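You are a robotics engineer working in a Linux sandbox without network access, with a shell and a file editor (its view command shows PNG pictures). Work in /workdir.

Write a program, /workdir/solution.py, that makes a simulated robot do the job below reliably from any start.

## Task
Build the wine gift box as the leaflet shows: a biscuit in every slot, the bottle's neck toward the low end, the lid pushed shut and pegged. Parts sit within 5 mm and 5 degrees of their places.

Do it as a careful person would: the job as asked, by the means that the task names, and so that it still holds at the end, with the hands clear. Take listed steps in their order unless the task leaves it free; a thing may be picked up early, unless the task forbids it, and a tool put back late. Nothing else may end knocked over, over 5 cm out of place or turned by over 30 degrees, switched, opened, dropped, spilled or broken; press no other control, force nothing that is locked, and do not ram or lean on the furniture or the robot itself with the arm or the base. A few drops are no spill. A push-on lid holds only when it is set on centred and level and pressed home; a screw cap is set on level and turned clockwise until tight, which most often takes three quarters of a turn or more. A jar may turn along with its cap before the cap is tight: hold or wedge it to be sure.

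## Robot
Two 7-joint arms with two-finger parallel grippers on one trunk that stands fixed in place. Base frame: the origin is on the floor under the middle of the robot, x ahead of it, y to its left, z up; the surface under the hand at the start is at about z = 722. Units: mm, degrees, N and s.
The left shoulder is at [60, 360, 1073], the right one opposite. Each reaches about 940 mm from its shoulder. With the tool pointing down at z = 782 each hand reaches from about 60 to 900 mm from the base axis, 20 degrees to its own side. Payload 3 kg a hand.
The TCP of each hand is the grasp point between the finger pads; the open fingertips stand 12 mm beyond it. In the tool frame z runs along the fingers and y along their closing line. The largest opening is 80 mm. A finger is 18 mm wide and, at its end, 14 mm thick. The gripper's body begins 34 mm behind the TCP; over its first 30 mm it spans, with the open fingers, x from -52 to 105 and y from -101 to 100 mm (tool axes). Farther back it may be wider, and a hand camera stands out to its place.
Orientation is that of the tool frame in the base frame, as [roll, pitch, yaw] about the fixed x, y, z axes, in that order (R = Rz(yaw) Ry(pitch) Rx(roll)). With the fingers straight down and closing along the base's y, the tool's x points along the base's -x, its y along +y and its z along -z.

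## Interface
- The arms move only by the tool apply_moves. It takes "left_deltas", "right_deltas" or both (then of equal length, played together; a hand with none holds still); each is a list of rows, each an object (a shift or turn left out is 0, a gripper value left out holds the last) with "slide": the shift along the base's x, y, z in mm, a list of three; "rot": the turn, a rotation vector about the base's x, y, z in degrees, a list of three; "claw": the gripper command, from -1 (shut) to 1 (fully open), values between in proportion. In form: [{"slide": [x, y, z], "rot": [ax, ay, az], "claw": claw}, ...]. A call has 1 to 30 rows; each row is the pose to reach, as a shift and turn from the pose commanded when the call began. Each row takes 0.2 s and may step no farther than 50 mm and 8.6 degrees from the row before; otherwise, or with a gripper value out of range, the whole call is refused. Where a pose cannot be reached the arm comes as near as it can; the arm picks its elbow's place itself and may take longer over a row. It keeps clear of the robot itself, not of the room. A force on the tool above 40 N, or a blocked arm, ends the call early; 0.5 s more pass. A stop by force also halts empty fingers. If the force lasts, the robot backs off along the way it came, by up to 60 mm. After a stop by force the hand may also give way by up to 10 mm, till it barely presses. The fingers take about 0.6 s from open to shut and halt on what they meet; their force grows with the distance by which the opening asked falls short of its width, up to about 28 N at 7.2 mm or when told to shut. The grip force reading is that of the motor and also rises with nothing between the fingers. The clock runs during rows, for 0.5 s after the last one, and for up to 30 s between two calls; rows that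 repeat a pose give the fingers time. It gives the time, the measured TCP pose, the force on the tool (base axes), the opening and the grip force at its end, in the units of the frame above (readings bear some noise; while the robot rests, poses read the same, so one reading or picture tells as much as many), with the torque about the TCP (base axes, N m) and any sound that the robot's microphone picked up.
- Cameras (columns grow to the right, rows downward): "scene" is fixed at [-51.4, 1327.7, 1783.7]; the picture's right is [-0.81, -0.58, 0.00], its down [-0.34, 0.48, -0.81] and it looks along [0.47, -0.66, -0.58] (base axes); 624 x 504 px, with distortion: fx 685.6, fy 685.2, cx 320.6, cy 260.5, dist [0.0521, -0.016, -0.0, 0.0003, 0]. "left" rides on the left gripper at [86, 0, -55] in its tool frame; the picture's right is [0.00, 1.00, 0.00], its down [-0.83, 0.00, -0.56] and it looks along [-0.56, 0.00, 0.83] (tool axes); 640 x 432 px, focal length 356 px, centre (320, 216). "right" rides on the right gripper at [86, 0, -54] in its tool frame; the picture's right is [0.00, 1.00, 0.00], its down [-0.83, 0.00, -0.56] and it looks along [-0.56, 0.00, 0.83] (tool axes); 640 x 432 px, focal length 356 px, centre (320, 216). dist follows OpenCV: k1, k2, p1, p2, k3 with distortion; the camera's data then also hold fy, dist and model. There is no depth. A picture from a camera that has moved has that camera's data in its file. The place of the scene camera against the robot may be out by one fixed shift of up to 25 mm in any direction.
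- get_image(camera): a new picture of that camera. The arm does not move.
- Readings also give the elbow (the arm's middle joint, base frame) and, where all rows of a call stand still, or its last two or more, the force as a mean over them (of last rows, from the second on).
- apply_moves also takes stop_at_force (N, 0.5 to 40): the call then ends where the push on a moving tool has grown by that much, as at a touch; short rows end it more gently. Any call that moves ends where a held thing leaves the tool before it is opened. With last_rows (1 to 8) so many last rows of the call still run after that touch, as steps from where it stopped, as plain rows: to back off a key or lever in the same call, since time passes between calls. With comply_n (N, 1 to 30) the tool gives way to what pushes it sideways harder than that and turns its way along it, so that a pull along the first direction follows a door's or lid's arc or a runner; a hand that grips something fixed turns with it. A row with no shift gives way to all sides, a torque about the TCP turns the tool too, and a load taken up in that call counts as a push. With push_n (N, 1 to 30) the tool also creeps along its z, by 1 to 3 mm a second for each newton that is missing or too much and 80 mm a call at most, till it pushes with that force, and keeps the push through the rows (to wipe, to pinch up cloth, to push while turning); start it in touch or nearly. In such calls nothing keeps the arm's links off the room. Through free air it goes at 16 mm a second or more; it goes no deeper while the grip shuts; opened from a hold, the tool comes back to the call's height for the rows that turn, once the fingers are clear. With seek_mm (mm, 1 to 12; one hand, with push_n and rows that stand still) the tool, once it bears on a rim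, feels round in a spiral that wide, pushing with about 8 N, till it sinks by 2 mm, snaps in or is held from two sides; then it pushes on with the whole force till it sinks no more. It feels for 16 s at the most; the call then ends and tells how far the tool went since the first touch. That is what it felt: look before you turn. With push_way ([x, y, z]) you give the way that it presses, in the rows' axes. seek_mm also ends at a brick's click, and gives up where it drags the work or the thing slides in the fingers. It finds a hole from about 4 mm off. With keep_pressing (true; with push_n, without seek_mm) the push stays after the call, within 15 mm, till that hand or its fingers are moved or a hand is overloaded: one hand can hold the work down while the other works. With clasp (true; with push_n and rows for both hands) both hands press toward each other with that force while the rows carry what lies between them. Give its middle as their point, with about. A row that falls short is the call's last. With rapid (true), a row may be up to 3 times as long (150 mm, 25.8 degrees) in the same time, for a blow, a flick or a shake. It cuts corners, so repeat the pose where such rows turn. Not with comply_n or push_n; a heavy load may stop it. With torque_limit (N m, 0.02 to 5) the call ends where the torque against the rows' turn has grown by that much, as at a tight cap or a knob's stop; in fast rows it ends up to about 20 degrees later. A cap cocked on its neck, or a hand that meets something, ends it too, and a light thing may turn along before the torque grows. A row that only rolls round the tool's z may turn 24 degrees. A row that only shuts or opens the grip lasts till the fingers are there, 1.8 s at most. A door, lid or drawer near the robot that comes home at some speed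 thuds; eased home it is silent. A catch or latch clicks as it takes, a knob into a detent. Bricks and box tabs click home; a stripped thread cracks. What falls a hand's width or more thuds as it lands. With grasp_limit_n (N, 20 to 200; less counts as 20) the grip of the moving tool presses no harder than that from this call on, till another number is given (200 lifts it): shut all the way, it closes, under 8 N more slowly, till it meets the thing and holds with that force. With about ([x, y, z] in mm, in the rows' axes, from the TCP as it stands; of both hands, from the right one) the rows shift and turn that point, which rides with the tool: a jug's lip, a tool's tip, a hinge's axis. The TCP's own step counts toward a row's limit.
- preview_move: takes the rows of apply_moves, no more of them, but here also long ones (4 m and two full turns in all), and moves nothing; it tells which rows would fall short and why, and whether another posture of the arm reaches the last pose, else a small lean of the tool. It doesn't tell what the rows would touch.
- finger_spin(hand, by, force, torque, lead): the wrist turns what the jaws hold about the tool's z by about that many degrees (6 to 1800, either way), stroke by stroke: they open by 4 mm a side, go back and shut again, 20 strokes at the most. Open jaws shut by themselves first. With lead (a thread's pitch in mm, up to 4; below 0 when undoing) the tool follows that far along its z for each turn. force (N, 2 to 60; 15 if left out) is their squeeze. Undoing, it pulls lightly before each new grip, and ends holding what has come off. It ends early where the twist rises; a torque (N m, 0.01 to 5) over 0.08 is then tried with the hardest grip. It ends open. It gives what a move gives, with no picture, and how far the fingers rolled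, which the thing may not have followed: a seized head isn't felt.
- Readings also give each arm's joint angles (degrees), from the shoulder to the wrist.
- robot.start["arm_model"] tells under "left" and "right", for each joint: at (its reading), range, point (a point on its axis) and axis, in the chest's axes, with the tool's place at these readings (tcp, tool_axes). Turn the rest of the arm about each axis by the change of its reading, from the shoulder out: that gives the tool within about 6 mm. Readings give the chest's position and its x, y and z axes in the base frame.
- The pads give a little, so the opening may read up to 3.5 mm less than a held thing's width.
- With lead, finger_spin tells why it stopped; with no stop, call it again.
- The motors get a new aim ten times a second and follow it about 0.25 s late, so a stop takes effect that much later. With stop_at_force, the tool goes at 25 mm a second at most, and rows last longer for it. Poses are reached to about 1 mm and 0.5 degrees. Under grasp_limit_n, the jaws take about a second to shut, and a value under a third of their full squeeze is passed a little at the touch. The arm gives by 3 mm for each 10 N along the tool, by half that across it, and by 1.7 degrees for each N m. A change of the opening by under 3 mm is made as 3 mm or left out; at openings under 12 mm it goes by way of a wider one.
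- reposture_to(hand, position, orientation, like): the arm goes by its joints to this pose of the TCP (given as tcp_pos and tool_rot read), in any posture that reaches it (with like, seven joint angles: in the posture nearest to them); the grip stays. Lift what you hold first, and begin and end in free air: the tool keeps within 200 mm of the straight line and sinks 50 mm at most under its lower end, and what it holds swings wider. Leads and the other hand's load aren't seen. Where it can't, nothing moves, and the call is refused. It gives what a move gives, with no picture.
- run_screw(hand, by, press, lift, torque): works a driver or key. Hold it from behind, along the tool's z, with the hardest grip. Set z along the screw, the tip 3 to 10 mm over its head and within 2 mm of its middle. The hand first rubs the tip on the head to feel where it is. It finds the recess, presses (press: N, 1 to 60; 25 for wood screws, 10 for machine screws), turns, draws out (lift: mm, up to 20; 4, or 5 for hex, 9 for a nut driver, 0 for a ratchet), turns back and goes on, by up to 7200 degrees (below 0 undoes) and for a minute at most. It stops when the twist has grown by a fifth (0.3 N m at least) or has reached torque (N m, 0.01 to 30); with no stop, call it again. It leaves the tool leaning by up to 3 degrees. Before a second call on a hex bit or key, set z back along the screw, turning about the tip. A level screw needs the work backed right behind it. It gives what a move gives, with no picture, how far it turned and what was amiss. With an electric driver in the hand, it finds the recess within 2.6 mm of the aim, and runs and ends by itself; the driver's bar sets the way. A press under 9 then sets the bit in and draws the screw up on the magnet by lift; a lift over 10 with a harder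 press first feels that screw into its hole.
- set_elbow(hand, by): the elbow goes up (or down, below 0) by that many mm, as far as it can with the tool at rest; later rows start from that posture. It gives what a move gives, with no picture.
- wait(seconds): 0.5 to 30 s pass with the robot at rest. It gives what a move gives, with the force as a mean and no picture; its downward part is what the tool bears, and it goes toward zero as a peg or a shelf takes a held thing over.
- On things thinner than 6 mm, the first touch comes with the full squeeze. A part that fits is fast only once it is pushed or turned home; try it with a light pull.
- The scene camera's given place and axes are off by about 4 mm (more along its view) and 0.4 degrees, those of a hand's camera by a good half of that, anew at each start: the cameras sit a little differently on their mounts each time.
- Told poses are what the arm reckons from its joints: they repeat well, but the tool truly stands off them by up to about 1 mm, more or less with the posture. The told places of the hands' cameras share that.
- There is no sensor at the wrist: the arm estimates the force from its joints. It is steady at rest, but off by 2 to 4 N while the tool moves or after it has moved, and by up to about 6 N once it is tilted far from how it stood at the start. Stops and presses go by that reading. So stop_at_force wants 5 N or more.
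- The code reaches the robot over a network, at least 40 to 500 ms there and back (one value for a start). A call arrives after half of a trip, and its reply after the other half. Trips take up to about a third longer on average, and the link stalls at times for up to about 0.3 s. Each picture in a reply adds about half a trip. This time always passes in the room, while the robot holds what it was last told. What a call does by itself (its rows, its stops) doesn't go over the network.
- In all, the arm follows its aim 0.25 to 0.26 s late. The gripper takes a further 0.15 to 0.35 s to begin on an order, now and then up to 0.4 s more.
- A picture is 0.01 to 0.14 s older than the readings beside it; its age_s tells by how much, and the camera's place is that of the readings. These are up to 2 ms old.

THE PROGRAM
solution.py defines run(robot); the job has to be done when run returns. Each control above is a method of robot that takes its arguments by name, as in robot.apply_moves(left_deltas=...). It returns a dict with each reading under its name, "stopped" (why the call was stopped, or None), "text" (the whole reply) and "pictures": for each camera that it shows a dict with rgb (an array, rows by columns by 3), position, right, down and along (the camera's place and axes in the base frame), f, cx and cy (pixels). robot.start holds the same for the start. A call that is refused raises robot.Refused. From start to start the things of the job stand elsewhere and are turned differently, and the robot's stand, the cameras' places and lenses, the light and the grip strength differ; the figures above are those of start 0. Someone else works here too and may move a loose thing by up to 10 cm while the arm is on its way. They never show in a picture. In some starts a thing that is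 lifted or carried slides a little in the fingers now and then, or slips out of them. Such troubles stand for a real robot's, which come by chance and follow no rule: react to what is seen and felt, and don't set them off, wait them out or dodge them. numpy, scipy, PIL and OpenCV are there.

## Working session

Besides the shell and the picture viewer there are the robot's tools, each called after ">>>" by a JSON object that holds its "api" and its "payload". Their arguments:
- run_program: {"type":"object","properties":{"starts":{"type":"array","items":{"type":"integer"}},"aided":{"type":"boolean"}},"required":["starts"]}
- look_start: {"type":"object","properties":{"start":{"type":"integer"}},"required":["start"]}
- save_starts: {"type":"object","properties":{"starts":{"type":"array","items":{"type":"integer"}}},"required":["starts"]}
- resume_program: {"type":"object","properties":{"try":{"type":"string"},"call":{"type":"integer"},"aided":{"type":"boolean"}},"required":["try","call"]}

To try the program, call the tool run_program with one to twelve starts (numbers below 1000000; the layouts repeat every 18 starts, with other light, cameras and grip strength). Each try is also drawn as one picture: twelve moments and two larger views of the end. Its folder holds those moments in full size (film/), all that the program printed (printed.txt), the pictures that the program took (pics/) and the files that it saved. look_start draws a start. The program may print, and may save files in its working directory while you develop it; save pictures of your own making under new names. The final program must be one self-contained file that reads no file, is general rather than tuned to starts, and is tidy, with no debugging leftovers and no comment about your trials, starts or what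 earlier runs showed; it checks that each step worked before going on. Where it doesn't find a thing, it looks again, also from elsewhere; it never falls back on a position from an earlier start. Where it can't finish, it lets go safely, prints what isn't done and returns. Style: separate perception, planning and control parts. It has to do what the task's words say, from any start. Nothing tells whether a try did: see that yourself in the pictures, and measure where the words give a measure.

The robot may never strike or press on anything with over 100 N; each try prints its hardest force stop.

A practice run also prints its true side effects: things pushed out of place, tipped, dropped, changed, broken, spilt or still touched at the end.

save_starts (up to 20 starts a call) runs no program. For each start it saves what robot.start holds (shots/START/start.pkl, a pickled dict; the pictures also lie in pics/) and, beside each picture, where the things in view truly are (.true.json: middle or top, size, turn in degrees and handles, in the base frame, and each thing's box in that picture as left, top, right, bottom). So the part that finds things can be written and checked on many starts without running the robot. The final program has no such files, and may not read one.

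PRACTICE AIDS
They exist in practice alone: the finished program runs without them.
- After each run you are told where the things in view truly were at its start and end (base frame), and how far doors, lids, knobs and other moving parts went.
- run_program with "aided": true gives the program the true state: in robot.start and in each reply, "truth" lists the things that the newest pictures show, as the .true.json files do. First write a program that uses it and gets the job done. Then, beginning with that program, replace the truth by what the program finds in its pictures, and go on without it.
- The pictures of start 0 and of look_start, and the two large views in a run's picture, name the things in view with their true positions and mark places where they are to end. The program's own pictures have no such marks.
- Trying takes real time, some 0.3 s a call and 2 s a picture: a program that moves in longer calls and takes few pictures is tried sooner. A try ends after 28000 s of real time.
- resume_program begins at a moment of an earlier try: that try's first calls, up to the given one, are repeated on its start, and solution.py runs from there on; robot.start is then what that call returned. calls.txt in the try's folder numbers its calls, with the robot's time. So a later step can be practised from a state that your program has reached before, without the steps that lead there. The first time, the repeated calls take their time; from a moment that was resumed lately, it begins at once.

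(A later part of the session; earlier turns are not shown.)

```bash
cd /workdir && cat src/g_fitting.py
```

```text
# ======================================================================================
# Control: fitting a held part
# ======================================================================================

HOVER, PAST_GATE = 5.0, 5.0
EAR_SLIDE = [(-2.5, 1.7, 6), (0.7, 1.7, 6), (2.5, -1.7, 6), (4, 0.3, 5), (7, 0, 0)]     # depth, shift aside, tilt
DODGES = [(0, 0), *((0.27 * np.sqrt(k) * np.cos(2.4 * k), 0.27 * np.sqrt(k) * np.sin(2.4 * k)) for k in range(24))]


class Insertion:
    """Takes the part in a hand to its place and lowers it in, past each rim or slot, measuring as it goes."""

    def __init__(self, arms, hand, where):
        self.arms, self.kit, self.hand, self.part, self.where = arms, arms.kit, hand, hand.load, where
        self.anchor = None      # the base's pose, as seen from over the place
        self.watched = False    # whether the right camera looks on
        self.sight = None       # that camera's pose in the base's frame

    def run(self):
        """Returns whether the part is seen in its place afterwards."""
        if self.where.gates:
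            self.approach()
            for gate in self.where.gates:
                self.pass_gate(gate)
            self.let_go()
        else:
            self.set_down()
        seen = self.see_result()
        for _ in range(2):
            if seen and self.part in self.kit.yokes and self.kit.heights(self.part, self.where).max() > 4:
                self.press_down()
                seen = self.see_result()
        self.arms.retire(self.arms.right)
        return seen and self.kit.in_place(self.part, self.where)

    def tool_at(self, rise, dodge=(0, 0)):
        return self.kit.target(self.part, self.where, rise) @ pose(*dodge) @ inv(self.hand.hold)

    def lowest(self):
        """The height over its place down to which the hand can take the part."""
        points = place(self.tool_at(0), hand_shape(self.part.letting_go).hull())
        return max(self.where.release, 1 - headroom(points, self.kit.bodies(self.part), -1.5))

    def set_down(self):
        """Lowers the part by feel onto a surface."""
        self.arms.travel(self.hand, self.tool_at(self.part.clearance))
        self.hand.touch(self.tool_at(-3), 20, 8)
        self.let_go()

    def let_go(self):
        self.hand.open(self.part.letting_go)
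        self.part.frame = self.kit.target(self.part, self.where)
        self.hand.rise(50 + self.where.release)

    def approach(self):
        """Brings the part over its place, which is looked for anew if it has been moved."""
        arms, base = self.arms, self.where.base
        for _ in range(3):
            arms.travel(self.hand, self.tool_at(self.where.gates[0] + self.part.clearance))
            if arms.refit(base, [arms.look(self.hand)], (5, 5, 1.5, 0, 0, 2), 0.45):
                self.anchor = base.frame
                if self.where.watched:
                    self.post_watch()
                return
            arms.find(base)
        raise Blocked(f"the place of the {self.part.name} is not seen")

    def post_watch(self):
        """Points the right camera at the face of the part."""
        target = self.kit.target(self.part, self.where, self.where.gates[0] / 2 + 10)[:3, 3]
        across = heading(self.hand.tool @ DOWN)
        bearing = min((wrapped(across + turn) for turn in (-90, 90)), key=lambda angle: abs(angle - 55))
        bearing += np.clip(55 - bearing, -12, 55)
        self.watched = any(self.arms.face(self.arms.right, target, bearing + turn, 24, distance)
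                           for distance in (290, 340) for turn in (0, -15))
        self.watch()

    def pass_gate(self, gate):
        """Tries the measured aim and then small dodges round it; from the last gate the part goes on down."""
        for dodge in DODGES:
            self.aim(gate + HOVER, dodge)
            if self.lowest() > gate - PAST_GATE:
                raise Blocked(f"the {self.part.name} has slid too far in the fingers")
            if self.gets_past(gate, dodge) and (gate != self.where.gates[-1] or self.gets_home(dodge)):
                return
        raise Blocked(f"the {self.part.name} does not go in")

    def shift_to(self, goal):
        """Goes up first, or down last and by feel."""
        hand = self.hand
        sinking = hand.tool[2, 3] > goal[2, 3] + 1.5
        level = (hand.tool if sinking else goal)[2, 3]
        hand.move(at_height(hand.tool, level), at_height(goal, level), speed=30, turn=15, rest=1)
        if sinking:
            hand.touch(goal, 25, 8)

    def aim(self, rise, dodge):
        self.shift_to(self.tool_at(rise, dodge))
        for _ in range(3):
            self.watch()
            miss = difference(self.hand.tool, self.tool_at(rise, dodge))
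            log("   miss", miss)  #D
            self.shift_to(self.tool_at(rise, dodge))
            if norm(miss) < 3:
                break

    def gets_past(self, gate, dodge):
        """A part that is caught either stops the hand or turns between the fingers."""
        if self.part in self.kit.yokes and gate < RIM_Z:
            short = self.slide_ears_in(gate, dodge)
        else:
            short = self.hand.touch(self.tool_at(gate - PAST_GATE, dodge), 12, 8)
        at = offset(self.kit.target(self.part, self.where, gate), self.part.frame)  #D
        if short < 2.5 and self.watched:
            self.watch()
        through = short < 2.5 and self.kit.heights(self.part, self.where).max() < gate - 2
        log("   attempt", self.part.name.replace(" ", "_"), gate, int(through), *at.round(2), round(short, 1), *(self.kit.heights(self.part, self.where) - gate).round(1), *np.round(dodge, 2), *np.round([(lambda f, n: f[1] - n[1])(*self.kit.walls(self.where.frame[0, 3], 90))] if self.kit.sides[1].seated else [0], 2))  #D
        return through

    def slide_ears_in(self, gate, dodge):
        """Dips one edge of a yoke's ears into the grooves and slides it along till the other edge drops in, too."""
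        def tool_at(depth, aside, tilt):
            ears = self.kit.target(self.part, self.where, gate - depth) @ pose(dodge[0], dodge[1] + aside, EAR_Z, tilt)
            return ears @ pose(z=-EAR_Z) @ inv(self.hand.hold)

        self.hand.move(tool_at(*EAR_SLIDE[0]), speed=20, turn=12, rest=1)
        *via, goal = (tool_at(*stage) for stage in EAR_SLIDE[1:])
        return self.hand.touch(goal, 4, 13, via)

    def gets_home(self, dodge):
        goal = self.tool_at(self.lowest() or -1.5, np.add(dodge, (0, self.where.snug)))
        short = self.hand.touch(goal, 15, 8)
        log("   short", round(short, 1), "lowest", round(self.lowest(), 1))  #D
        return short < 4.5 or not self.watched

    def press_down(self):
        """Presses the shut fingers on the higher horn of a yoke that has jammed in its grooves."""
        kit, hand = self.kit, self.hand
        horn = 35 * np.sign(np.subtract(*kit.heights(self.part, self.where)))
        goal = kit.target(self.part, self.where) @ tool_pose(horn, 0, LOWEST_IN_BOX)
        goal = min((goal, goal @ pose(yaw=180)), key=lambda tool: norm(difference(hand.tool, tool)))
        hand.move(at_height(goal, hand.tool[2, 3]), speed=60, gap=0, rest=3)
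        hand.touch(goal, 25, 10)
        hand.rise(50 + self.where.release)
        hand.open(self.part.letting_go)

    def see_base(self):
        """Measures what the part is put on; returns the pictures, the right camera's last."""
        arms, base = self.arms, self.where.base
        views = [arms.look(arms.left)]
        self.kit.relocate(base, self.anchor)
        if not arms.refit(base, views, (1.5, 1.5, 0.5, 0, 0, 0.5), 0.6):
            arms.refit(base, views, (5, 5, 1.5, 0, 0, 2), 0.7)
            self.anchor = base.frame
        if self.watched:
            view = arms.look(arms.right)
            if self.sight is not None:
                view.mount = inv(view.tool) @ base.frame @ self.sight
            if (self.sight is not None and arms.register(view, base, 1.2)) or arms.register(view, base, 3.5):
                self.sight = inv(base.frame) @ view.camera
                views.append(view)
        return views

    def watch(self):
        """Measures the held part against its place. Between the pads it may slide and turn, but not move aside."""
        kit, hand, part, base = self.kit, self.hand, self.part, self.where.base
        views, others, pads = self.see_base(), kit.bodies(part), inv(hand.hold)
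        if part in (*kit.ends, *kit.yokes):
            self.arms.refit_sides(views)
        if len(views) == 1:
            fit = fit_shape(views, part.shape, part.frame, (1.5, 0, 1, 0, 0.5, 0), others, pads)
        else:
            turned = [hand.actual @ pose(pitch=pitch) @ hand.hold for pitch in (0, -8, 8, -16, 16)]
            fit = track(views, part.shape, part.frame, (3, 0, 3, 0, 4, 0), turned, (12, 0, 14, 0, 5, 0), others, pads)
        log("   held", offset(hand.actual, fit.frame @ pads), fit.doubt, f"{fit.matched:.0f}/{fit.visible}"); truth(part.name.split()[-1])  #D
        if fit.good(0.4):
            part.frame, hand.hold = fit.frame, inv(hand.actual) @ fit.frame
        fit = fit_shape(views[1:], part.shape, part.frame, (1.5, 1, 1.5, 0, 0, 0), others, inv(hand.hold))
        if fit.good(0.6):
            aside = offset(hand.actual, fit.frame @ inv(hand.hold))[1]
            log("   aside", round(aside, 2), fit.doubt[1].round(2))  #D
            kit.relocate(base, moved(base.frame, -aside * hand.actual[:3, 1]))

    def see_result(self):
        """Measures where the part has come to rest; returns whether it is seen there."""
        kit, part = self.kit, self.part
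        views = self.see_base() if self.where.gates else [self.arms.look(self.hand)]
        goal = kit.target(part, self.where)
        spread = np.array([4, 3, 4, 2, 2, 2 * (part is not kit.peg)])
        jammed = [goal @ pose(z=9, pitch=pitch) for pitch in (-5, 0, 5) if part in kit.yokes]
        fit = track(views, part.shape, goal, 0.4 * spread, [goal, *jammed], 1.5 * spread, kit.bodies(part))
        show("seated " + part.name, fit, goal); truth(part.name.split()[-1])  #D
        part.frame = fit.frame if fit.good(0.4, 6) else goal
        return fit.good(0.4, 6)


class LidFeed:
    """Feeds the lid in the right hand into the sides' grooves, while the left hand backs the sides."""

    def __init__(self, arms, hand, where):
        self.arms, self.kit, self.hand, self.where = arms, arms.kit, hand, where

    def lid_at(self, depth, dodge=(0, 0)):
        """The lid's pose with its front edge this far past the sides' ends."""
        far, near = self.kit.walls(HALF_LENGTH, GROOVE_Z[0])
        x = max(far[0], near[0]) + LID_HALF_LENGTH - depth
        return self.kit.bottom.frame @ pose(x, (far[1] + near[1]) / 2 + dodge[0], GROOVE_Z[0] + 0.6 + dodge[1])

    def run(self):
        """Returns whether the lid is seen in its grooves afterwards."""
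        arms, hand, lid = self.arms, self.hand, self.kit.lid
        arms.travel(hand, self.lid_at(-20) @ inv(hand.hold))
        for _ in range(4):
            self.aim()
            arms.brace(-1)
            fed = any(self.feed(dodge) for dodge in DODGES[:9])
            arms.unbrace()
            if fed:
                arms.retire(arms.left)
                hand.open(lid.opening)
                hand.rise(50)
                arms.retire(hand)
                arms.see_lid()
                return self.kit.in_place(lid, self.where)
        hand.move(self.lid_at(-30) @ inv(hand.hold), speed=30)
        raise Blocked("the lid does not go into its grooves")

    def aim(self):
        hand = self.hand
        for _ in range(3):
            self.arms.see_lid()
            hand.hold = inv(hand.actual) @ self.kit.lid.frame
            goal = self.lid_at(-8) @ inv(hand.hold)
            miss = difference(hand.tool, goal)
            log("   miss", miss)  #D
            hand.move(goal, speed=20, turn=5, rest=2)
            if norm(miss) < 2.5:
                break

    def feed(self, dodge):
        """One try; the lid is drawn back if it meets anything."""
        hand, front = self.hand, -LID_HALF_LENGTH * X
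        inward = -self.kit.bottom.frame[:3, 0]
        hand.steer(place(hand.hold, front), place(self.lid_at(-2, dodge), front))
        outside, way = hand.tool, self.kit.misfit(self.kit.lid, self.where)[0]
        log("   lid attempt", place(inv(self.lid_at(0)) @ self.kit.lid.frame, front) - front, offset(self.lid_at(0), self.kit.lid.frame)[3:])  #D
        if hand.touch(moved(outside, 14 * inward), 10, 8) < 3 and hand.touch(moved(outside, way * inward), 25, 12) < 15:
            return True
        hand.move(moved(outside, -3 * inward), speed=30, rest=2)
        return False
```

```bash
cd /workdir && cat src/h_job.py
```

```text
# ======================================================================================
# Control: the job
# ======================================================================================

class Job(Arms):
    def choose_grip(self, hand, part, where):
        """The best grip that is clear and in reach both here and at the part's place."""
        for frame, grip in islice(self.kit.grips(hand.name, part, where), 40):
            taking, leaving = frame @ grip, self.kit.target(part, where, where.release) @ grip
            above = [moved(tool, 100 * Z) for tool in (taking, leaving)]
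            if hand.reaches([*crossing(hand.tool, above[0])[1:], taking, *crossing(*above), leaving]):
                part.frame = frame
                return grip
        raise Trouble(f"there is no way to take the {part.name}")

    def line_up(self, hand, part, grip):
        """Measures a part from just above its grip; returns whether it is there."""
        for _ in range(3):
            guess = part.frame
            self.travel(hand, moved(guess @ grip, 35 * Z), gap=part.opening)
            view = self.look(hand)
            hand.mount = view.mount = centred_on_fingers(view, hand.gap)
            if not self.refit(part, [view], (5, 5, 1.5, 0, 0, 0 if part is self.kit.peg else 3)):
                return False
            if norm(offset(guess, part.frame)) < 3.5:
                break
        return True

    def grasp(self, hand, part, grip):
        """Shuts the fingers on a part; returns whether they hold it."""
        goal = part.frame @ grip
        hand.move(moved(goal, 16 * Z), speed=80)
        if hand.touch(goal, 25, 12) < 2 and hand.close_on(part, grip):
            return True
        hand.open(part.opening)
        hand.move(moved(goal, 40 * Z), speed=60)
        return False

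    def pick(self, hand, part, where):
        """Takes a part up with a grip that suits its place; returns whether that worked."""
        grip = self.choose_grip(hand, part, where)
        log("grip", part.name, v6(part.frame @ grip @ DOWN))  #D
        if not (self.line_up(hand, part, grip) and self.grasp(hand, part, grip)):
            return False
        part.seated = False
        hand.rise(25, speed=45)
        return True

    def empty(self, hand):
        """Sets down what a hand still holds, and lifts it clear."""
        if hand.load:
            Insertion(self, hand, self.kit.shelf(hand.load, hand.taken_from)).set_down()
        else:
            hand.rise(30)

    def put(self, part, where, hand=None, fitting=Insertion):
        """Takes a part to a place. After a mishap it is looked for, and taken again from where it has come to be."""
        kit, hand = self.kit, hand or self.left
        resting = part.frame
        for attempt in range(6):
            try:
                if attempt:
                    self.empty(hand)
                    self.find(part, [resting, kit.target(part, where)])
                    resting = part.frame
                if kit.in_place(part, where) or (self.pick(hand, part, where) and fitting(self, hand, where).run()):
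                    return kit.settle(part, where)
                say(f"The {part.name} is not where it should be.")
            except (Blocked, Dropped) as mishap:
                say(f"Trying again: {mishap}.")
        raise Trouble(f"the {part.name} could not be put in its place")

    def clear_the_way(self):
        """Puts the peg in its holder if it hinders, and sets the near side down where it leaves room for the hand."""
        kit, side = self.kit, self.kit.sides[1]
        if kit.peg_in_the_way():
            self.put(kit.peg, kit.peg_holder)
        self.put(side, kit.shelf(side, side.frame))

    def pull_bottom(self):
        """Draws the loose bottom near with the open fingers behind its far edge."""
        kit, hand, bottom = self.kit, self.left, self.kit.bottom
        hook = tool_pose(-12, HALF_WIDTH + 15, 3, 90, -15)
        for _ in range(3):
            if norm(kit.pull()) < 3:
                return
            self.travel(hand, moved(bottom.frame @ hook, 40 * Z), gap=80)
            if self.refit(bottom, [self.look(hand)], (5, 5, 1.5, 0, 0, 2)):
                start, pull = bottom.frame @ hook, kit.pull()
                hand.move(moved(start, 15 * Z), speed=80)
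                if hand.touch(start, 25, 12) < 3:
                    hand.touch(moved(start, pull + 6.5 * unit(pull)), 20, 15)
                    kit.relocate(bottom, moved(bottom.frame, pull))
                hand.move(moved(hand.tool, -5 * unit(pull)), moved(hand.tool, 50 * Z - 5 * unit(pull)), speed=80)
            self.face(hand, bottom.frame[:3, 3], 0, 60, 200)
            if not self.refit(bottom, [self.look(hand)], (10, 10, 1.5, 0, 0, 4)):
                self.find(bottom)

    def square_sides(self):
        """Pushes sides that have crept along the box back flush with the bottom; returns whether any had."""
        crept = np.array([wall[0] for wall in self.kit.walls(0, 0)])
        log("   crept", crept)  #D
        ways = [way for way in (-1, 1) if (way * crept).max() > 3]
        for way in ways:
            self.brace(way)
            self.unbrace()
        return bool(ways)

    def start_lid(self):
        self.retire(self.left)
        self.put(self.kit.lid, self.kit.lid_started, self.right, LidFeed)

    def shut_lid(self):
        """Takes the started lid by its handle with the left hand, which reaches farther, and pushes it home."""
        kit, hand, lid = self.kit, self.left, self.kit.lid
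        for attempt in range(5):
            out = kit.misfit(lid, lid.seat)[0]
            if abs(out) < 1 + 0.3 * attempt:
                return kit.settle(lid, lid.seat)
            grips = (leaned(tool_pose(22, 0, 21, 180), lean) for lean in (0, 12, 25))
            grip = next((one for one in grips if hand.reaches(self.path(hand, hand.tool, lid.frame @ one))), None)
            if grip is None:
                break
            self.travel(hand, moved(lid.frame @ grip, 35 * Z), gap=lid.opening)
            if self.grasp(hand, lid, grip):
                with suppress(Dropped):
                    hand.touch(moved(hand.tool, -out * kit.bottom.frame[:3, 0]), 25, 12)
                hand.open(lid.opening)
                hand.rise(40)
            self.see_lid()
            if attempt == 0 and self.square_sides():
                self.see_lid()
        raise Trouble("the lid does not shut")

    def steps(self):
        kit = self.kit

        def fitting(parts):
            return [(part.name, partial(self.put, part, part.seat)) for part in parts]

        return [("survey", self.survey), ("clear", self.clear_the_way), ("pull", self.pull_bottom),
                *fitting([*kit.biscuits, *kit.sides]), ("square", self.square_sides),
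                *fitting([*kit.ends, *kit.yokes, kit.bottle]),
                ("start lid", self.start_lid), ("shut lid", self.shut_lid), *fitting([kit.peg])]

    def stand_clear(self):
        for hand in (self.left, self.right):
            with suppress(Trouble, hand.robot.Refused):
                if hand.load:
                    self.empty(hand)
                self.retire(hand)


def run(robot):
    job = Job(robot)
    steps = job.steps()
    try:
        while steps:
            steps[0][1]()
            del steps[0]
        say("The box is built.")
    except (Trouble, robot.Refused) as trouble:
        say(f"Stopped: {trouble}. Not done: {', '.join(name for name, _ in steps)}.")
    job.stand_clear()
```

>>> {"api": "resume_program", "payload": {"try": "021_start7", "call": 362, "aided": true}}

```text
start 7: the program ran to its end; ended at 842 s after 124 calls; force stops 0; side effects: gb neck yoke is still touched; picture: runs/022_start7/film.png
truly, at the start (base frame, mm): beech biscuit middle [675.0, 305.0, 749.0], turned 0.0 degrees; beech biscuit middle [675.0, 271.0, 749.0], turned 0.0 degrees; beech biscuit middle [675.0, 237.0, 749.0], turned 0.0 degrees; beech biscuit middle [675.0, 203.0, 749.0], turned 0.0 degrees; beech biscuit middle [675.0, 169.0, 749.0], turned 0.0 degrees; beech biscuit middle [675.0, 135.0, 749.0], turned 0.0 degrees; trimmed box side middle [725.0, 384.0, 779.0], turned 0.0 degrees; trimmed box side middle [725.0, 439.0, 779.0], turned 0.0 degrees; tall box end middle [650.0, 498.0, 779.0], turned 0.0 degrees; low box end middle [800.0, 498.0, 771.0], turned 0.0 degrees; walnut body yoke middle [650.0, 555.0, 754.0], turned 0.0 degrees; walnut neck yoke middle [800.0, 555.0, 761.0], turned 0.0 degrees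; small wine bottle middle [725.0, -25.0, 769.0], turned 0.0 degrees; thin pine lid middle [725.0, -145.0, 759.0], turned 0.0 degrees; red lid peg middle [560.0, 193.0, 738.0], turned -136.0 degrees; gift box parts board middle [725.0, 190.0, 743.0], turned -90.0 degrees
truly, at the end (base frame, mm): trimmed box side middle [725.0, 192.0, 797.0], turned -90.0 degrees; trimmed box side middle [835.0, 194.0, 797.0], turned 90.0 degrees; tall box end middle [780.0, 326.0, 797.0], turned 0.0 degrees; low box end middle [780.0, 54.0, 789.0], turned 0.0 degrees; walnut body yoke middle [780.0, 265.0, 772.0], turned 1.0 degrees; walnut neck yoke middle [780.0, 121.0, 848.0], turned 1.0 degrees; small wine bottle middle [725.0, -25.0, 769.0], turned 0.0 degrees; thin pine lid middle [725.0, -145.0, 759.0], turned 0.0 degrees; red lid peg middle [560.0, 193.0, 738.0], turned -136.0 degrees; slotted box bottom middle [780.0, 190.0, 743.0], turned -90.0 degrees; gift box parts board middle [725.0, 190.0, 743.0], turned -90.0 degrees; gift box leaflet middle [1059.0, 117.0, 855.0], turned -102.0 degrees
real 672 calls 486 pictures 56
```

```bash
cd /workdir && cat src/d_plan.py src/e_hand.py
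```

```text
# ======================================================================================
# Planning: the kit, where each part belongs, and how a hand gets there
# ======================================================================================

TABLE_Z = 722.0
DOWN = pose(roll=180, yaw=180)
WRIST_YAWS = (-190.0, 100.0)
LEANS = (0, -12, 12, -25, 25, -33, 33, 42)
SHOULDERS = {"left": np.array([60.0, 360.0, 1073.0]), "right": np.array([60.0, -360.0, 1073.0])}
ARM_LENGTH, WRIST_BEHIND, WRIST_ASIDE = 713.0, 207.0, 88.0
LOWEST_IN_BOX = 59.5            # the tool's height when the hand's body is just over the rim
LID_X, LID_AT_MOUTH = 7.7, HALF_LENGTH + LID_HALF_LENGTH


def tool_pose(x=0.0, y=0.0, z=0.0, yaw=0.0, lean=0.0):
    """Fingers down; at yaw 0 the camera is on the robot's side, and a positive lean raises it."""
    return pose(x, y, z, pitch=lean, yaw=yaw) @ DOWN


def tool_yaw(tool):
    """The tool's yaw, counted round the middle of the wrist's range."""
    return wrapped(heading(tool @ DOWN) - np.mean(WRIST_YAWS)) + np.mean(WRIST_YAWS)


def within_reach(arm, tool):
    """Whether the wrist is near enough to the shoulder, and within its range of turning."""
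    shoulder = place(inv(tool), SHOULDERS[arm])
    stretch = np.hypot(shoulder[2] + WRIST_BEHIND, norm(shoulder[:2]) - WRIST_ASIDE)
    return stretch < ARM_LENGTH and WRIST_YAWS[0] < tool_yaw(tool) < WRIST_YAWS[1]


def leaned(grip, lean):
    """A grip turned about the pads, with the fingertips no lower than before."""
    rise = 5 * np.cos(np.radians(lean)) + 9 * abs(np.sin(np.radians(lean))) - 5
    return moved(grip @ pose(z=7, pitch=lean) @ pose(z=-7), rise * Z)


def viewpoint(mount, target, bearing, elevation, distance):
    """The tool's pose from which its camera looks along the bearing and down at a point."""
    tool = tool_pose(yaw=bearing, lean=elevation - 61)
    sight = pose(pitch=elevation, yaw=bearing)[:3, 0]
    return moved(tool, target - distance * sight - (tool @ mount)[:3, 3])


def headroom(points, bodies, margin):
    """How high the points are over the table and over all that stands under them, or within the margin of that."""
    room = points[:, 2].min() - TABLE_Z
    for shape, frame in bodies:
        local = place(inv(frame), points)
        for _, low, high in shape.blocks:
            over = ((local[:, :2] > low[:2] - margin) & (local[:, :2] < high[:2] + margin)).all(1)
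            if over.any():
                room = min(room, local[over, 2].min() - high[2])
    return room


def is_free(arm, tool, hull, bodies, margin):
    """Whether the arm reaches a pose in which the hull, given in the tool's frame, touches nothing."""
    return within_reach(arm, tool) and headroom(place(tool, hull), bodies, margin) > 0.8


def crossing(start, goal):
    """Poses from one to the other that keep the wrist within its range."""
    if abs(tool_yaw(goal) - tool_yaw(start)) < 150:
        return [start, goal]
    return [start, tool_pose(*(start[:3, 3] + goal[:3, 3]) / 2, (tool_yaw(start) + tool_yaw(goal)) / 2), goal]


def route(hull, start, goal, bodies, clearance):
    """Poses that lead up, across and down, so that the hull, given in the tool's frame, passes over all bodies."""
    across = crossing(at_height(start, 0), at_height(goal, 0))
    height = 0.0
    for first, last in zip(across, across[1:]):
        step = difference(first, last)
        for share in np.linspace(0, 1, 2 + int(norm(step[:3]) / 16 + norm(step[3:]) / 5)):
            height = max(height, clearance - headroom(place(moved(first, share * step), hull), bodies, 10.0))
    path = [start, *crossing(*(at_height(end, max(height, end[2, 3])) for end in (start, goal))), goal]
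    return [frame for last, frame in zip(path, path[1:]) if norm(difference(last, frame)) > 0.01] or [goal]


@dataclass(eq=False)
class Place:
    """Where a part is put. It meets a rim or slot at each gate, a height over its final one."""
    base: "Part"
    frame: np.ndarray
    gates: tuple = ()
    release: float = 0.0        # the height at which the hand can go no deeper and lets go
    watched: bool = True        # by the other hand's camera, too
    snug: float = 0.0           # the shift across the part that takes up its play
    tolerance: float = 4.0


@dataclass(eq=False)
class Part:
    name: str
    shape: Shape
    home: np.ndarray            # its holder, in the board's frame
    seat: Place = None
    grip: np.ndarray = None     # the tool's pose, in the part's frame
    width: float = 0.0          # between the fingers
    turns: tuple = (0,)         # the turns about z that leave it the same
    clearance: float = 28.0     # kept under it while it is carried
    pace: float = 65.0          # slow enough for it to stay upright if it should slip out
    frame: np.ndarray = None    # where it is thought to be
    seated: bool = False

    @property
    def opening(self):
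        return min(self.width + (14 if self.width < 12 else 22), 80)

    @property
    def letting_go(self):
        return self.width + (10 if self.width < 40 else 2.5)

    @property
    def foot(self):
        """How high its frame is over what it stands on."""
        return -self.shape.hull()[:, 2].min()

    def alike(self, frame, other):
        """The pose that the part could as well be said to have, and that is turned least from the other."""
        return min((frame @ pose(yaw=turn) for turn in self.turns), key=lambda f: norm(offset(other, f)[3:]))


class Kit:
    """The parts, in the leaflet's order, and what is known of them."""

    def __init__(self):
        both = (0, 180)
        self.board = Part("board", BOARD, pose())
        self.bottom = box = Part("bottom", BOTTOM, pose(75, 0, BOTTOM_THICKNESS, yaw=-90), turns=both)
        slots = [(SIDE_SLOT_X, SIDE_Y, 180), (END_X, 0, 90), (SIDE_SLOT_X, -SIDE_Y, 0),
                 (-SIDE_SLOT_X, SIDE_Y, 180), (-END_X, 0, 90), (-SIDE_SLOT_X, -SIDE_Y, 180)]
        self.biscuits = [
            Part(f"biscuit {k + 1}", BISCUIT, pose(-50, 34 * k - 55, 15.2),
                 Place(box, pose(x, y, -1, yaw=yaw), (SLOT_DEPTH,), watched=False), tool_pose(z=15), 4, both, 9, 45)
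            for k, (x, y, yaw) in enumerate(slots)]
        self.sides = [
            Part(name, SIDE, pose(0, home), Place(box, seat, (BISCUIT_Z,), snug=-1.1, tolerance=7),
                 tool_pose(0, -1.25, 80), 17.5, clearance=38)
            for name, home, seat in (("far side", 250.3, pose(0, SIDE_Y, yaw=180)),
                                     ("near side", 195.3, pose(0, -SIDE_Y)))]
        self.ends = [
            Part(name, shape, pose(75 * way, 308), Place(box, pose(END_X * way, yaw=90), (RIM_Z, BISCUIT_Z)),
                 tool_pose(z=height), 15, both)
            for name, shape, way, height in (("tall end", TALL_END, -1, 84), ("low end", LOW_END, 1, 68))]
        self.yokes = [
            Part(name, shape, pose(75 * way, 365),
                 Place(box, pose(YOKE_X * way, yaw=90), (RIM_Z, RIM_Z - EAR_Z), LOWEST_IN_BOX - height),
                 tool_pose(x, 0, height), 9, both)
            for name, shape, way, x, height in (("body yoke", BODY_YOKE, -1, -33, 41),
                                                ("neck yoke", NECK_YOKE, 1, -28, 57))]
        self.bottle = Part("bottle", BOTTLE, pose(0, -215, 35), Place(box, pose(1.5, 0, 40.4), (78,), 34),
                           tool_pose(-42, 0, 8), 57)
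        self.lid = Part("lid", LID, pose(0, -335, 14), Place(box, pose(LID_X, 0, GROOVE_Z[0])),
                        tool_pose(66, 0, 21), 18)
        self.peg = Part("peg", PEG, pose(*PEG_HOLE, RACK_HEIGHT - PIN_LENGTH),
                        Place(box, pose(END_X, 0, GROOVE_Z[0] + 6 - PIN_LENGTH, yaw=90), (PIN_LENGTH,)),
                        tool_pose(z=31), 15.8, (0, -30, 30, -60, 60, -90, 90, -120, -150, 180), 14)
        self.peg_holder = Place(self.board, self.peg.home, (PIN_LENGTH,), watched=False)
        self.lid_started = Place(box, pose(LID_AT_MOUTH - 118, 0, GROOVE_Z[0]), tolerance=20)
        self.order = [*self.biscuits, *self.sides, *self.ends, *self.yokes, self.bottle, self.lid, self.peg]
        self.parts = [self.board, self.bottom, *self.order]

    def as_delivered(self):
        """The board with all parts in their holders, as one shape."""
        return Group([(part.shape, part.home) for part in self.parts if part is not self.peg], np.eye(4))

    def lay_out(self, board):
        for part in self.parts[:-1]:
            part.frame = board @ part.home

    def joined(self, base):
        """A part and all that is seated on it."""
        return [base] + [part for part in self.order if part.seated and part.seat.base is base]

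    def assembly(self, base):
        """A part with all that is seated on it as one shape, and the bodies that are left."""
        members = self.joined(base)
        return Group([(member.shape, member.frame) for member in members], base.frame), self.bodies(*members)

    def relocate(self, base, frame):
        change = frame @ inv(base.frame)
        for part in self.joined(base):
            part.frame = change @ part.frame

    def bodies(self, *without):
        return [(part.shape, part.frame) for part in self.parts if part not in without and part.frame is not None]

    def surfaces(self):
        """The heights of the table, the board, and the rack and bottom on it."""
        board = self.board.frame[2, 3]
        return board - BOARD_THICKNESS, board, board + (RACK_HEIGHT + BOTTOM_THICKNESS) / 2

    def walls(self, x, z):
        """The points of the far and the near side's inner faces at this place along the box, in the box's frame."""
        return [place(inv(self.bottom.frame) @ side.frame, (x * side.seat.frame[0, 0], 7.5, z)) for side in self.sides]

    def target(self, part, where, rise=0.0):
        """The part's pose at a height over its place; between the sides it is centred on them as they stand."""
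        frame = moved(where.frame, rise * Z)
        if where is part.seat and part in (*self.ends, *self.yokes):
            far, near = self.walls(frame[0, 3], np.clip(rise + EAR_Z, 0, RIM_Z))
            frame[1, 3] = (far[1] + near[1]) / 2
            if part in self.yokes:
                frame = pose((far[0] + near[0]) / 2, *frame[1:3, 3], yaw=np.degrees(np.arctan2(*(far - near)[1::-1])))
        return where.base.frame @ frame

    def misfit(self, part, where):
        """The shift and turn by which a part is off its place."""
        goal = self.target(part, where)
        return offset(goal, part.alike(part.frame, goal))

    def in_place(self, part, where):
        shift, turn = np.split(self.misfit(part, where), 2)
        return norm(shift) < where.tolerance and norm(turn[:2] if part is self.peg else turn) < 4.5

    def heights(self, part, where):
        """How high over its place each end of the part's foot is."""
        reach = min(part.shape.hull()[:, 0].max(), SIDE_SLOT_X)
        return place(inv(self.target(part, where)) @ part.frame, [reach * X, -reach * X])[:, 2]

    def settle(self, part, where):
        """Notes that a part is in its place. Once seated, only a side has room to stand elsewhere along the box."""
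        part.seated = where is part.seat
        free = (part in self.sides, 0, 0, 0, 0, 0) if part.seated else (1, 1, 0, 0, 0, 1)
        part.frame = self.target(part, where) @ nudge(self.misfit(part, where) * free)

    def shelf(self, part, resting):
        """Where a part that was taken from a resting pose is set down for the time being."""
        frame = inv(self.board.frame) @ resting
        if part in (*self.sides, *self.ends, *self.yokes):
            y = 480 if part is self.sides[1] else 550
            frame = pose(-45, y, -BOARD_THICKNESS, yaw=180 * round(heading(frame) / 180))
        return Place(self.board, frame, watched=False, tolerance=15)

    def grips(self, arm, part, where):
        """The grips with which the hand touches nothing else, here or at the place, the best first.

        Each comes with the part's pose, named so that the grip is the same at the place.
        """
        taking, leaving = hand_shape(part.opening).hull(), hand_shape(part.letting_go).hull()
        goal, bodies = where.base.frame @ moved(where.frame, where.release * Z), self.bodies(part)
        for lean in LEANS:
            for turn, flip in product(part.turns, (0, 180) if len(part.turns) == 1 else (0,)):
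                grip = leaned(part.grip @ pose(yaw=flip), lean)
                if is_free(arm, part.frame @ pose(yaw=turn) @ grip, taking, bodies, 1.5):
                    for spin in part.turns:
                        if is_free(arm, goal @ pose(yaw=spin) @ grip, leaving, bodies, -0.5 if part is self.bottle else 1.5):
                            yield part.frame @ pose(yaw=turn - spin), pose(yaw=spin) @ grip

    def peg_in_the_way(self):
        """Whether the peg stands so near the bottom that it hinders the work or is shut in by the finished box."""
        finished = deepcopy(self)
        finished.bottom.frame = moved(self.bottom.frame, self.pull())
        finished.parts = [finished.board, *finished.sides, finished.peg]
        for side in finished.sides:
            side.frame = finished.target(side, side.seat)
        beside = np.abs(place(inv(self.bottom.frame), self.peg.frame[:3, 3])[:2]) - (HALF_LENGTH, HALF_WIDTH)
        return beside.max() < 50 or not any(finished.grips("left", finished.peg, finished.peg.seat))

    def pull(self):
        """The shift that brings the bottom up to the biscuit rack, where the arm reaches all its slots."""
        return self.board.frame[:3, 0] * (52.5 - place(inv(self.board.frame), self.bottom.frame[:3, 3])[0])


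# ======================================================================================
# Control: one hand
# ======================================================================================

ROW_TIME, ROWS_PER_CALL = 0.2, 30
LAG_NOISE = np.array([0.8, 0.8, 1.2, 0.25, 0.25, 0.25])
ALONG_PADS = np.array([1, 0, 1, 0, 1, 0])       # the shifts and the turn that a part can make between the pads


class Trouble(Exception):
    """A step did not go as planned."""


class Blocked(Trouble):
    """The hand met something, or could not reach its goal."""


class Dropped(Trouble):
    """The held part left the fingers."""


class Hand:
    """Moves one hand. It keeps the pose that it has commanded, tool, and the one that the arm reports, actual."""

    def __init__(self, robot, name):
        self.robot, self.name = robot, name
        self.load = None            # the part in the fingers
        self.hold = np.eye(4)       # its pose in the tool's frame
        self.taken_from = None      # its pose before that
        self.reading = robot.start
        self.tool = self.actual
        self.mount = inv(self.tool) @ camera_pose(robot.start["pictures"][name])

    def note(self, reply):
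        self.reading = {**self.reading, **reply}
        if self.load:
            self.load.frame = self.actual @ self.hold

    @property
    def actual(self):
        return pose(*self.reading[self.name + "_tcp_pos"], *self.reading[self.name + "_tool_rot"])

    @property
    def gap(self):
        return self.reading[self.name + "_finger_gap"]

    def hull(self, gap=0.0):
        """Points on the hand and on its load, in the tool's frame."""
        points = hand_shape(max(gap, self.gap)).hull()
        return np.r_[points, place(self.hold, self.load.shape.hull())] if self.load else points

    def rows(self, frames):
        rows, turn = [], np.zeros(3)
        for frame in frames:
            shift, rot = np.split(difference(self.tool, frame), 2)
            turn = min((rot, rot - 360 * unit(rot)), key=lambda option: norm(option - turn))
            rows.append({"slide": shift.tolist(), "rot": turn.tolist()})
        return rows

    def reaches(self, goals):
        """Whether the arm can follow these poses, with a little to spare."""
        rows = self.rows([moved(goal, 4 * X) for goal in goals])
        return "fall short" not in self.robot.preview_move(**{self.name + "_deltas": rows})["text"]

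    def play(self, frames, gap=None, **options):
        """Runs one call through these poses; returns whether the hand got to the last."""
        rows = self.rows(frames)
        if gap is not None:
            rows[0]["claw"] = float(np.clip(gap / 40 - 1, -1, 1))
        self.note(self.robot.apply_moves(**{self.name + "_deltas": rows}, **options))
        stopped, step = self.reading["stopped"], difference(self.tool, frames[-1])
        arrived = not stopped and norm(difference(frames[-1], self.actual)[:3]) < 8
        if arrived:
            self.tool = frames[-1]
        elif stopped and "row's line" in stopped and norm(step[3:]) < 0.5:
            way = unit(step[:3])
            self.tool = moved(self.tool, way * (difference(self.tool, self.actual)[:3] @ way))
        else:
            self.tool = self.actual
        trace(self, rows, options)  #D
        if self.load and self.gap < max(0.4 * self.load.width, self.load.width - 6):
            part, self.load = self.load, None
            raise Dropped(f"the {part.name} slipped out of the fingers")
        return arrived

    def follow(self, goals, speed=200.0, turn=40.0, rest=0, gap=None, **options):
        """Moves through the poses on straight lines; returns whether the hand got to the last."""
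        path = [self.tool]
        for goal in goals:
            start = path[-1]
            step = difference(start, goal)
            count = int(np.ceil(max(norm(step[:3]) / speed, norm(step[3:]) / turn, 1e-3) / ROW_TIME))
            paces = np.r_[0.3, 0.7, np.ones(count - 2), 0.7, 0.3] if count > 2 else np.ones(count)
            path += [moved(start, share * step) for share in np.cumsum(paces) / paces.sum()]
        path += path[-1:] * rest
        return all(self.play(path[first:first + ROWS_PER_CALL], gap if first == 1 else None, **options)
                   for first in range(1, len(path), ROWS_PER_CALL))

    def move(self, *goals, **options):
        """Moves through free air."""
        if not self.follow(goals, **options):
            raise Blocked(f"the {self.name} hand was stopped: {self.reading['stopped'] or 'out of reach'}")
        lag = difference(self.tool, self.actual)
        self.tool = moved(self.tool, lag - np.clip(lag, -LAG_NOISE, LAG_NOISE))

    def rise(self, height, speed=70.0):
        self.move(moved(self.tool, height * Z), speed=speed, rest=1)

    def touch(self, goal, speed, force, via=()):
        """Moves slowly till the force is met; returns how far the hand stays short of the goal."""
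        way = unit(difference(self.tool, goal)[:3])
        self.follow([*via, goal], speed=speed, turn=8.0, stop_at_force=force)
        return difference(self.actual, goal)[:3] @ way

    def steer(self, point, goal):
        """Shifts the hand till, by the readings, a point that rides with the tool is at the goal."""
        for _ in range(4):
            miss = goal - place(self.actual, point)
            if norm(miss) < 0.45:
                break
            self.move(moved(self.tool, miss), speed=20, rest=2)

    def open(self, gap):
        self.load = None
        self.play([self.tool], gap)

    def close_on(self, part, grip):
        """Shuts the fingers, which centre a part between their pads; returns whether they hold it."""
        any(self.play([self.tool], 0.0) for _ in range(3))
        self.play([self.tool] * 2)
        if -3.6 <= self.gap - part.width <= 1.5 and self.gap > 0.45 * part.width:
            self.load, self.taken_from = part, part.frame
            self.hold = nudge(offset(self.actual, part.frame @ grip) * ALONG_PADS) @ inv(grip)
        return self.load is part

    def picture(self):
        self.note(self.robot.get_image(camera=self.name))
        return self.reading["pictures"][self.name]
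```

```bash
cd /workdir && cat src/f_eyes.py
```

```text
# ======================================================================================
# Control: both arms, and looking with their cameras
# ======================================================================================

RESTS = {"left": tool_pose(480, 420, 1000), "right": tool_pose(480, -300, 1000, yaw=30)}
OVERVIEWS = [tool_pose(640, y, 1030, lean=12) for y in (450, 30, 240, -200, 680)]
LID_VIEWS = [tool_pose(55, 0, 140, 0, -10), tool_pose(90, -50, 140, 90, -10)]       # in the box's frame
CALIBRATION_VIEWS = [(0, 70, 230), (0, 56, 170), (0, 35, 200), (45, 60, 190), (85, 60, 190), (85, 80, 200),
                     (-45, 60, 190), (-90, 40, 200), (-90, 65, 190), (-150, 75, 220)]


class Arms:
    """Moves the hands over the kit and keeps what is known of the kit up to date."""

    def __init__(self, robot):
        self.left, self.right = Hand(robot, "left"), Hand(robot, "right")
        self.kit = Kit()

    def path(self, hand, start, goal, gap=0.0):
        clearance = hand.load.clearance if hand.load else 14.0
        return route(hand.hull(gap), start, goal, self.kit.bodies(hand.load), clearance)

    def travel(self, hand, goal, gap=None):
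        pace = dict(speed=hand.load.pace, turn=25) if hand.load else {}
        hand.move(*self.path(hand, hand.tool, goal, gap or 0.0), gap=gap, rest=2, **pace)

    def retire(self, hand):
        if norm(difference(hand.tool, RESTS[hand.name])) > 10:
            self.travel(hand, RESTS[hand.name])

    def face(self, hand, target, bearing, elevation, distance):
        """Turns a camera on a point; returns whether the arm reaches so far."""
        goal = viewpoint(hand.mount, target, bearing, elevation, distance)
        goal = moved(goal, Z * max(0, 15 - headroom(place(goal, hand.hull(80)), self.kit.bodies(hand.load), 10)))
        if not (within_reach(hand.name, goal) and hand.reaches(self.path(hand, hand.tool, goal))):
            return False
        self.travel(hand, goal, gap=None if hand.load else 80)
        return True

    def look(self, hand):
        picture = hand.picture()
        keep(self, hand, picture)  #D
        hands = [(hand_shape(each.gap, margin=2), each.actual) for each in (self.left, self.right)]
        return View(picture, hand.actual, hand.mount, hands)

    def look_round(self, target, distance):
        """Pictures of a point by the left camera, from one side after another."""
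        bearing = np.degrees(np.arctan2(*(target - SHOULDERS["left"])[1::-1]))
        for turn, elevations in ((0, (65, 45)), (50, (60, 45)), (-50, (60, 45)), (90, (75,)), (-90, (75,))):
            if any(self.face(self.left, target, bearing + turn, elevation, distance) for elevation in elevations):
                yield self.look(self.left)

    def survey(self):
        """Finds the board, the bottom and the peg, and calibrates the left camera on the bottom."""
        kit, hand = self.kit, self.left
        self.retire(self.right)
        views, delivered = [], kit.as_delivered()
        for goal in OVERVIEWS:
            hand.move(at_height(hand.tool, max(hand.tool[2, 3], 1000)), goal, rest=2)
            views.append(self.look(hand))
            if len(views) > 1:
                middle = np.array([650, 150, TABLE_Z + BOARD_THICKNESS])
                guesses = candidates(views, delivered, middle, 400, 5, 2, tops_only=True)
                fit = best_fit(views, delivered, guesses, (10, 10, 10, 0, 0, 2))
                show("kit", fit)  #D
                if fit.good(0.45, 200):
                    break
        else:
            raise Trouble("the parts board was not found")
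        kit.lay_out(fit.frame)
        if not self.refit(kit.bottom, views, (8, 8, 6, 0, 0, 3)):
            self.find(kit.bottom)
        views += self.calibrate()
        for view in views:
            view.mount = hand.mount
        bottom = kit.bottom.frame
        kit.lay_out(fit_shape(views, delivered, fit.frame, (10, 10, 10, 0, 0, 1)).frame)
        kit.bottom.frame = bottom
        log("board", v6(kit.board.frame), "bottom", v6(bottom), "mount", v6(hand.mount))  #D
        self.find_peg(views)
        self.calibrate_right()

    def calibrate(self):
        bottom, hand = self.kit.bottom, self.left
        middle = bottom.frame[:3, 3] - 20 * X
        views = [self.look(hand) for angles in CALIBRATION_VIEWS if self.face(hand, middle, *angles)]
        for spread in ((10, 10, 10, 0.6, 0.6, 2), (2, 2, 2, 0.3, 0.3, 0.5)):
            fits = [fit_shape([view], BOTTOM, bottom.frame, spread, self.kit.bodies(bottom)) for view in views]
            fits = [fit for fit in fits if fit.good(0.6, 30)]
            if len(fits) < 5:
                raise Trouble("the bottom was not seen well enough")
            hand.mount, bottom.frame = calibrate(hand.mount, fits)
            for view in views:
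                view.mount = hand.mount
        for fit in fits: show("cal", fit, bottom.frame)  #D
        return views

    def calibrate_right(self):
        """Finds the right camera's mount from a picture of the bottom."""
        hand, bottom = self.right, self.kit.bottom
        self.retire(self.left)
        for bearing, elevation in ((55, 45), (35, 55), (75, 45)):
            if self.face(hand, bottom.frame[:3, 3], bearing, elevation, 260):
                view = self.look(hand)
                if self.register(view, bottom, 10):
                    hand.mount = view.mount
                    return self.retire(hand)
        raise Trouble("the right camera does not see the bottom")

    def refit(self, part, views, spread, support=0.5):
        """Fits a part, with all that is seated on it, near where it is thought to be; returns whether it is there."""
        whole, others = self.kit.assembly(part)
        fit = fit_shape(views, whole, part.frame, spread, others)
        show(part.name, fit, part.frame); truth(part.name.split()[-1])  #D
        if fit.good(support):
            self.kit.relocate(part, fit.frame)
        return fit.good(support)

    def refit_sides(self, views, along=3.0):
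        for side in self.kit.sides:
            self.refit(side, views, (along, 1, 0.5, 1.5, 0.2, 0.5))

    def register(self, view, base, spread):
        """Corrects a view's camera so that it sees the base where that is thought to be."""
        whole, others = self.kit.assembly(base)
        fit = fit_shape([view], whole, base.frame, (spread, spread, spread, 0.6, 0.6, 0.6), others)
        show("register", fit, base.frame)  #D
        if fit.good(0.4, 25):
            view.mount = inv(view.tool) @ base.frame @ inv(fit.frame) @ view.camera
        return fit.good(0.4, 25)

    def find(self, part, hints=()):
        """Looks for a part that is not where it was thought to be: round there, and then round each hinted pose."""
        kit = self.kit
        self.retire(self.right)
        if part is kit.peg:
            return self.find_peg([])
        whole, others = kit.assembly(part)
        leaning = [hint @ pose(roll=roll) for hint in (part.frame, *hints) for roll in (0, -11, 11)]
        for middle in (frame[:3, 3] for frame in (part.frame, *hints)):
            middle, views = np.r_[middle[:2], kit.surfaces()[2]], []
            for view in self.look_round(middle, 290):
                views.append(view)
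                if len(views) == 1:
                    continue
                guesses = [guess for z in kit.surfaces()
                           for guess in candidates(views, whole, np.r_[middle[:2], z + part.foot], 140, 2.5, 20)
                           if abs(headroom(place(guess, part.shape.hull()), others, -2.5)) < 4]
                fit = max(best_fit(views, whole, guesses, (4, 4, 2, 3, 2, 4), others),
                          best_fit(views, whole, leaning, (6, 6, 4, 6, 3, 3), others), key=lambda one: one.merit)
                show("find " + part.name, fit); truth(part.name.split()[-1])  #D
                if fit.good(0.6, 16):
                    return kit.relocate(part, part.alike(fit.frame, part.frame))
        raise Trouble(f"the {part.name} was not found")

    def find_peg(self, views):
        """Picks the peg out by its colour, and measures it from near by."""
        kit, hand, peg = self.kit, self.left, self.kit.peg
        height = kit.board.frame[2, 3]
        for goal in [None, *OVERVIEWS] if views else OVERVIEWS:
            if goal is not None:
                self.travel(hand, goal, gap=80)
                views = [self.look(hand)]
            spots = [spot for view in views for spot in red_spots(view, height + 24)
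                     if not view.hidden(spot[None], [(BOTTLE, kit.bottle.frame)])[0]]
            while spots:
                spot = max(spots, key=lambda one: sum(norm(one - other) < 20 for other in spots))
                middle = np.median([other for other in spots if norm(spot - other) < 20], axis=0)
                spots = [other for other in spots if norm(spot - other) >= 20]
                near = list(islice(self.look_round(middle, 170), 2))
                guesses = [pose(*seen[:2], z) for z in (height, TABLE_Z) for view in near
                           for seen in red_spots(view, z + 24) if norm(seen - middle) < 40]
                fit = best_fit(near, PEG, guesses, (5, 5, 4, 0, 0, 0), kit.bodies(peg))
                show("peg", fit); truth("peg")  #D
                if fit.good(0.55, 12):
                    peg.frame = fit.frame
                    return
        raise Trouble("the peg was not found")

    def see_lid(self):
        """Measures the sides and the lid against the box, from two sides."""
        kit, hand, lid = self.kit, self.left, self.kit.lid
        goals, views = [kit.bottom.frame @ tool for tool in LID_VIEWS], []
        for goal in sorted(goals, key=lambda tool: norm(difference(hand.tool, tool))):
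            self.travel(hand, goal, gap=80)
            view = self.look(hand)
            if not views:
                self.refit(kit.bottom, [view], (5, 5, 1.5, 0, 0, 2))
            if self.register(view, kit.bottom, 3):
                views.append(view)
        self.refit_sides(views, along=6)
        fit = track(views, LID, lid.frame, (5, 5, 5, 1, 1.5, 1.5), [lid.frame @ pose(pitch=p) for p in (0, -4, 4, -8)],
                    (12, 6, 10, 1, 3, 2), kit.bodies(lid), pose(-LID_HALF_LENGTH, 0, 6))
        show("lid", fit, lid.frame); truth("lid"); log("   lid in box", offset(kit.target(lid, lid.seat), fit.frame))  #D
        if not fit.good():
            raise Blocked("the lid is not seen")
        lid.frame = fit.frame

    def brace(self, way):
        """Sets the open left fingers against the sides at the tall end (-1) or the low end (1), and pushes them flush."""
        kit, hand = self.kit, self.left
        flush = kit.bottom.frame @ tool_pose(way * (HALF_LENGTH + 9.3), 0, 72, 90 + 90 * way)
        beside = flush @ pose(12)
        self.travel(hand, moved(beside, 40 * Z), gap=80)
        if hand.touch(beside, 25, 12) < 3 and hand.touch(flush, 12, 12) < 1.5:
            for side, wall in zip(kit.sides, kit.walls(0, 0)):
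                side.frame = moved(side.frame, -way * max(way * wall[0], 0) * kit.bottom.frame[:3, 0])

    def unbrace(self):
        self.left.move(self.left.tool @ pose(6), moved(self.left.tool @ pose(6), 45 * Z), speed=50)
```

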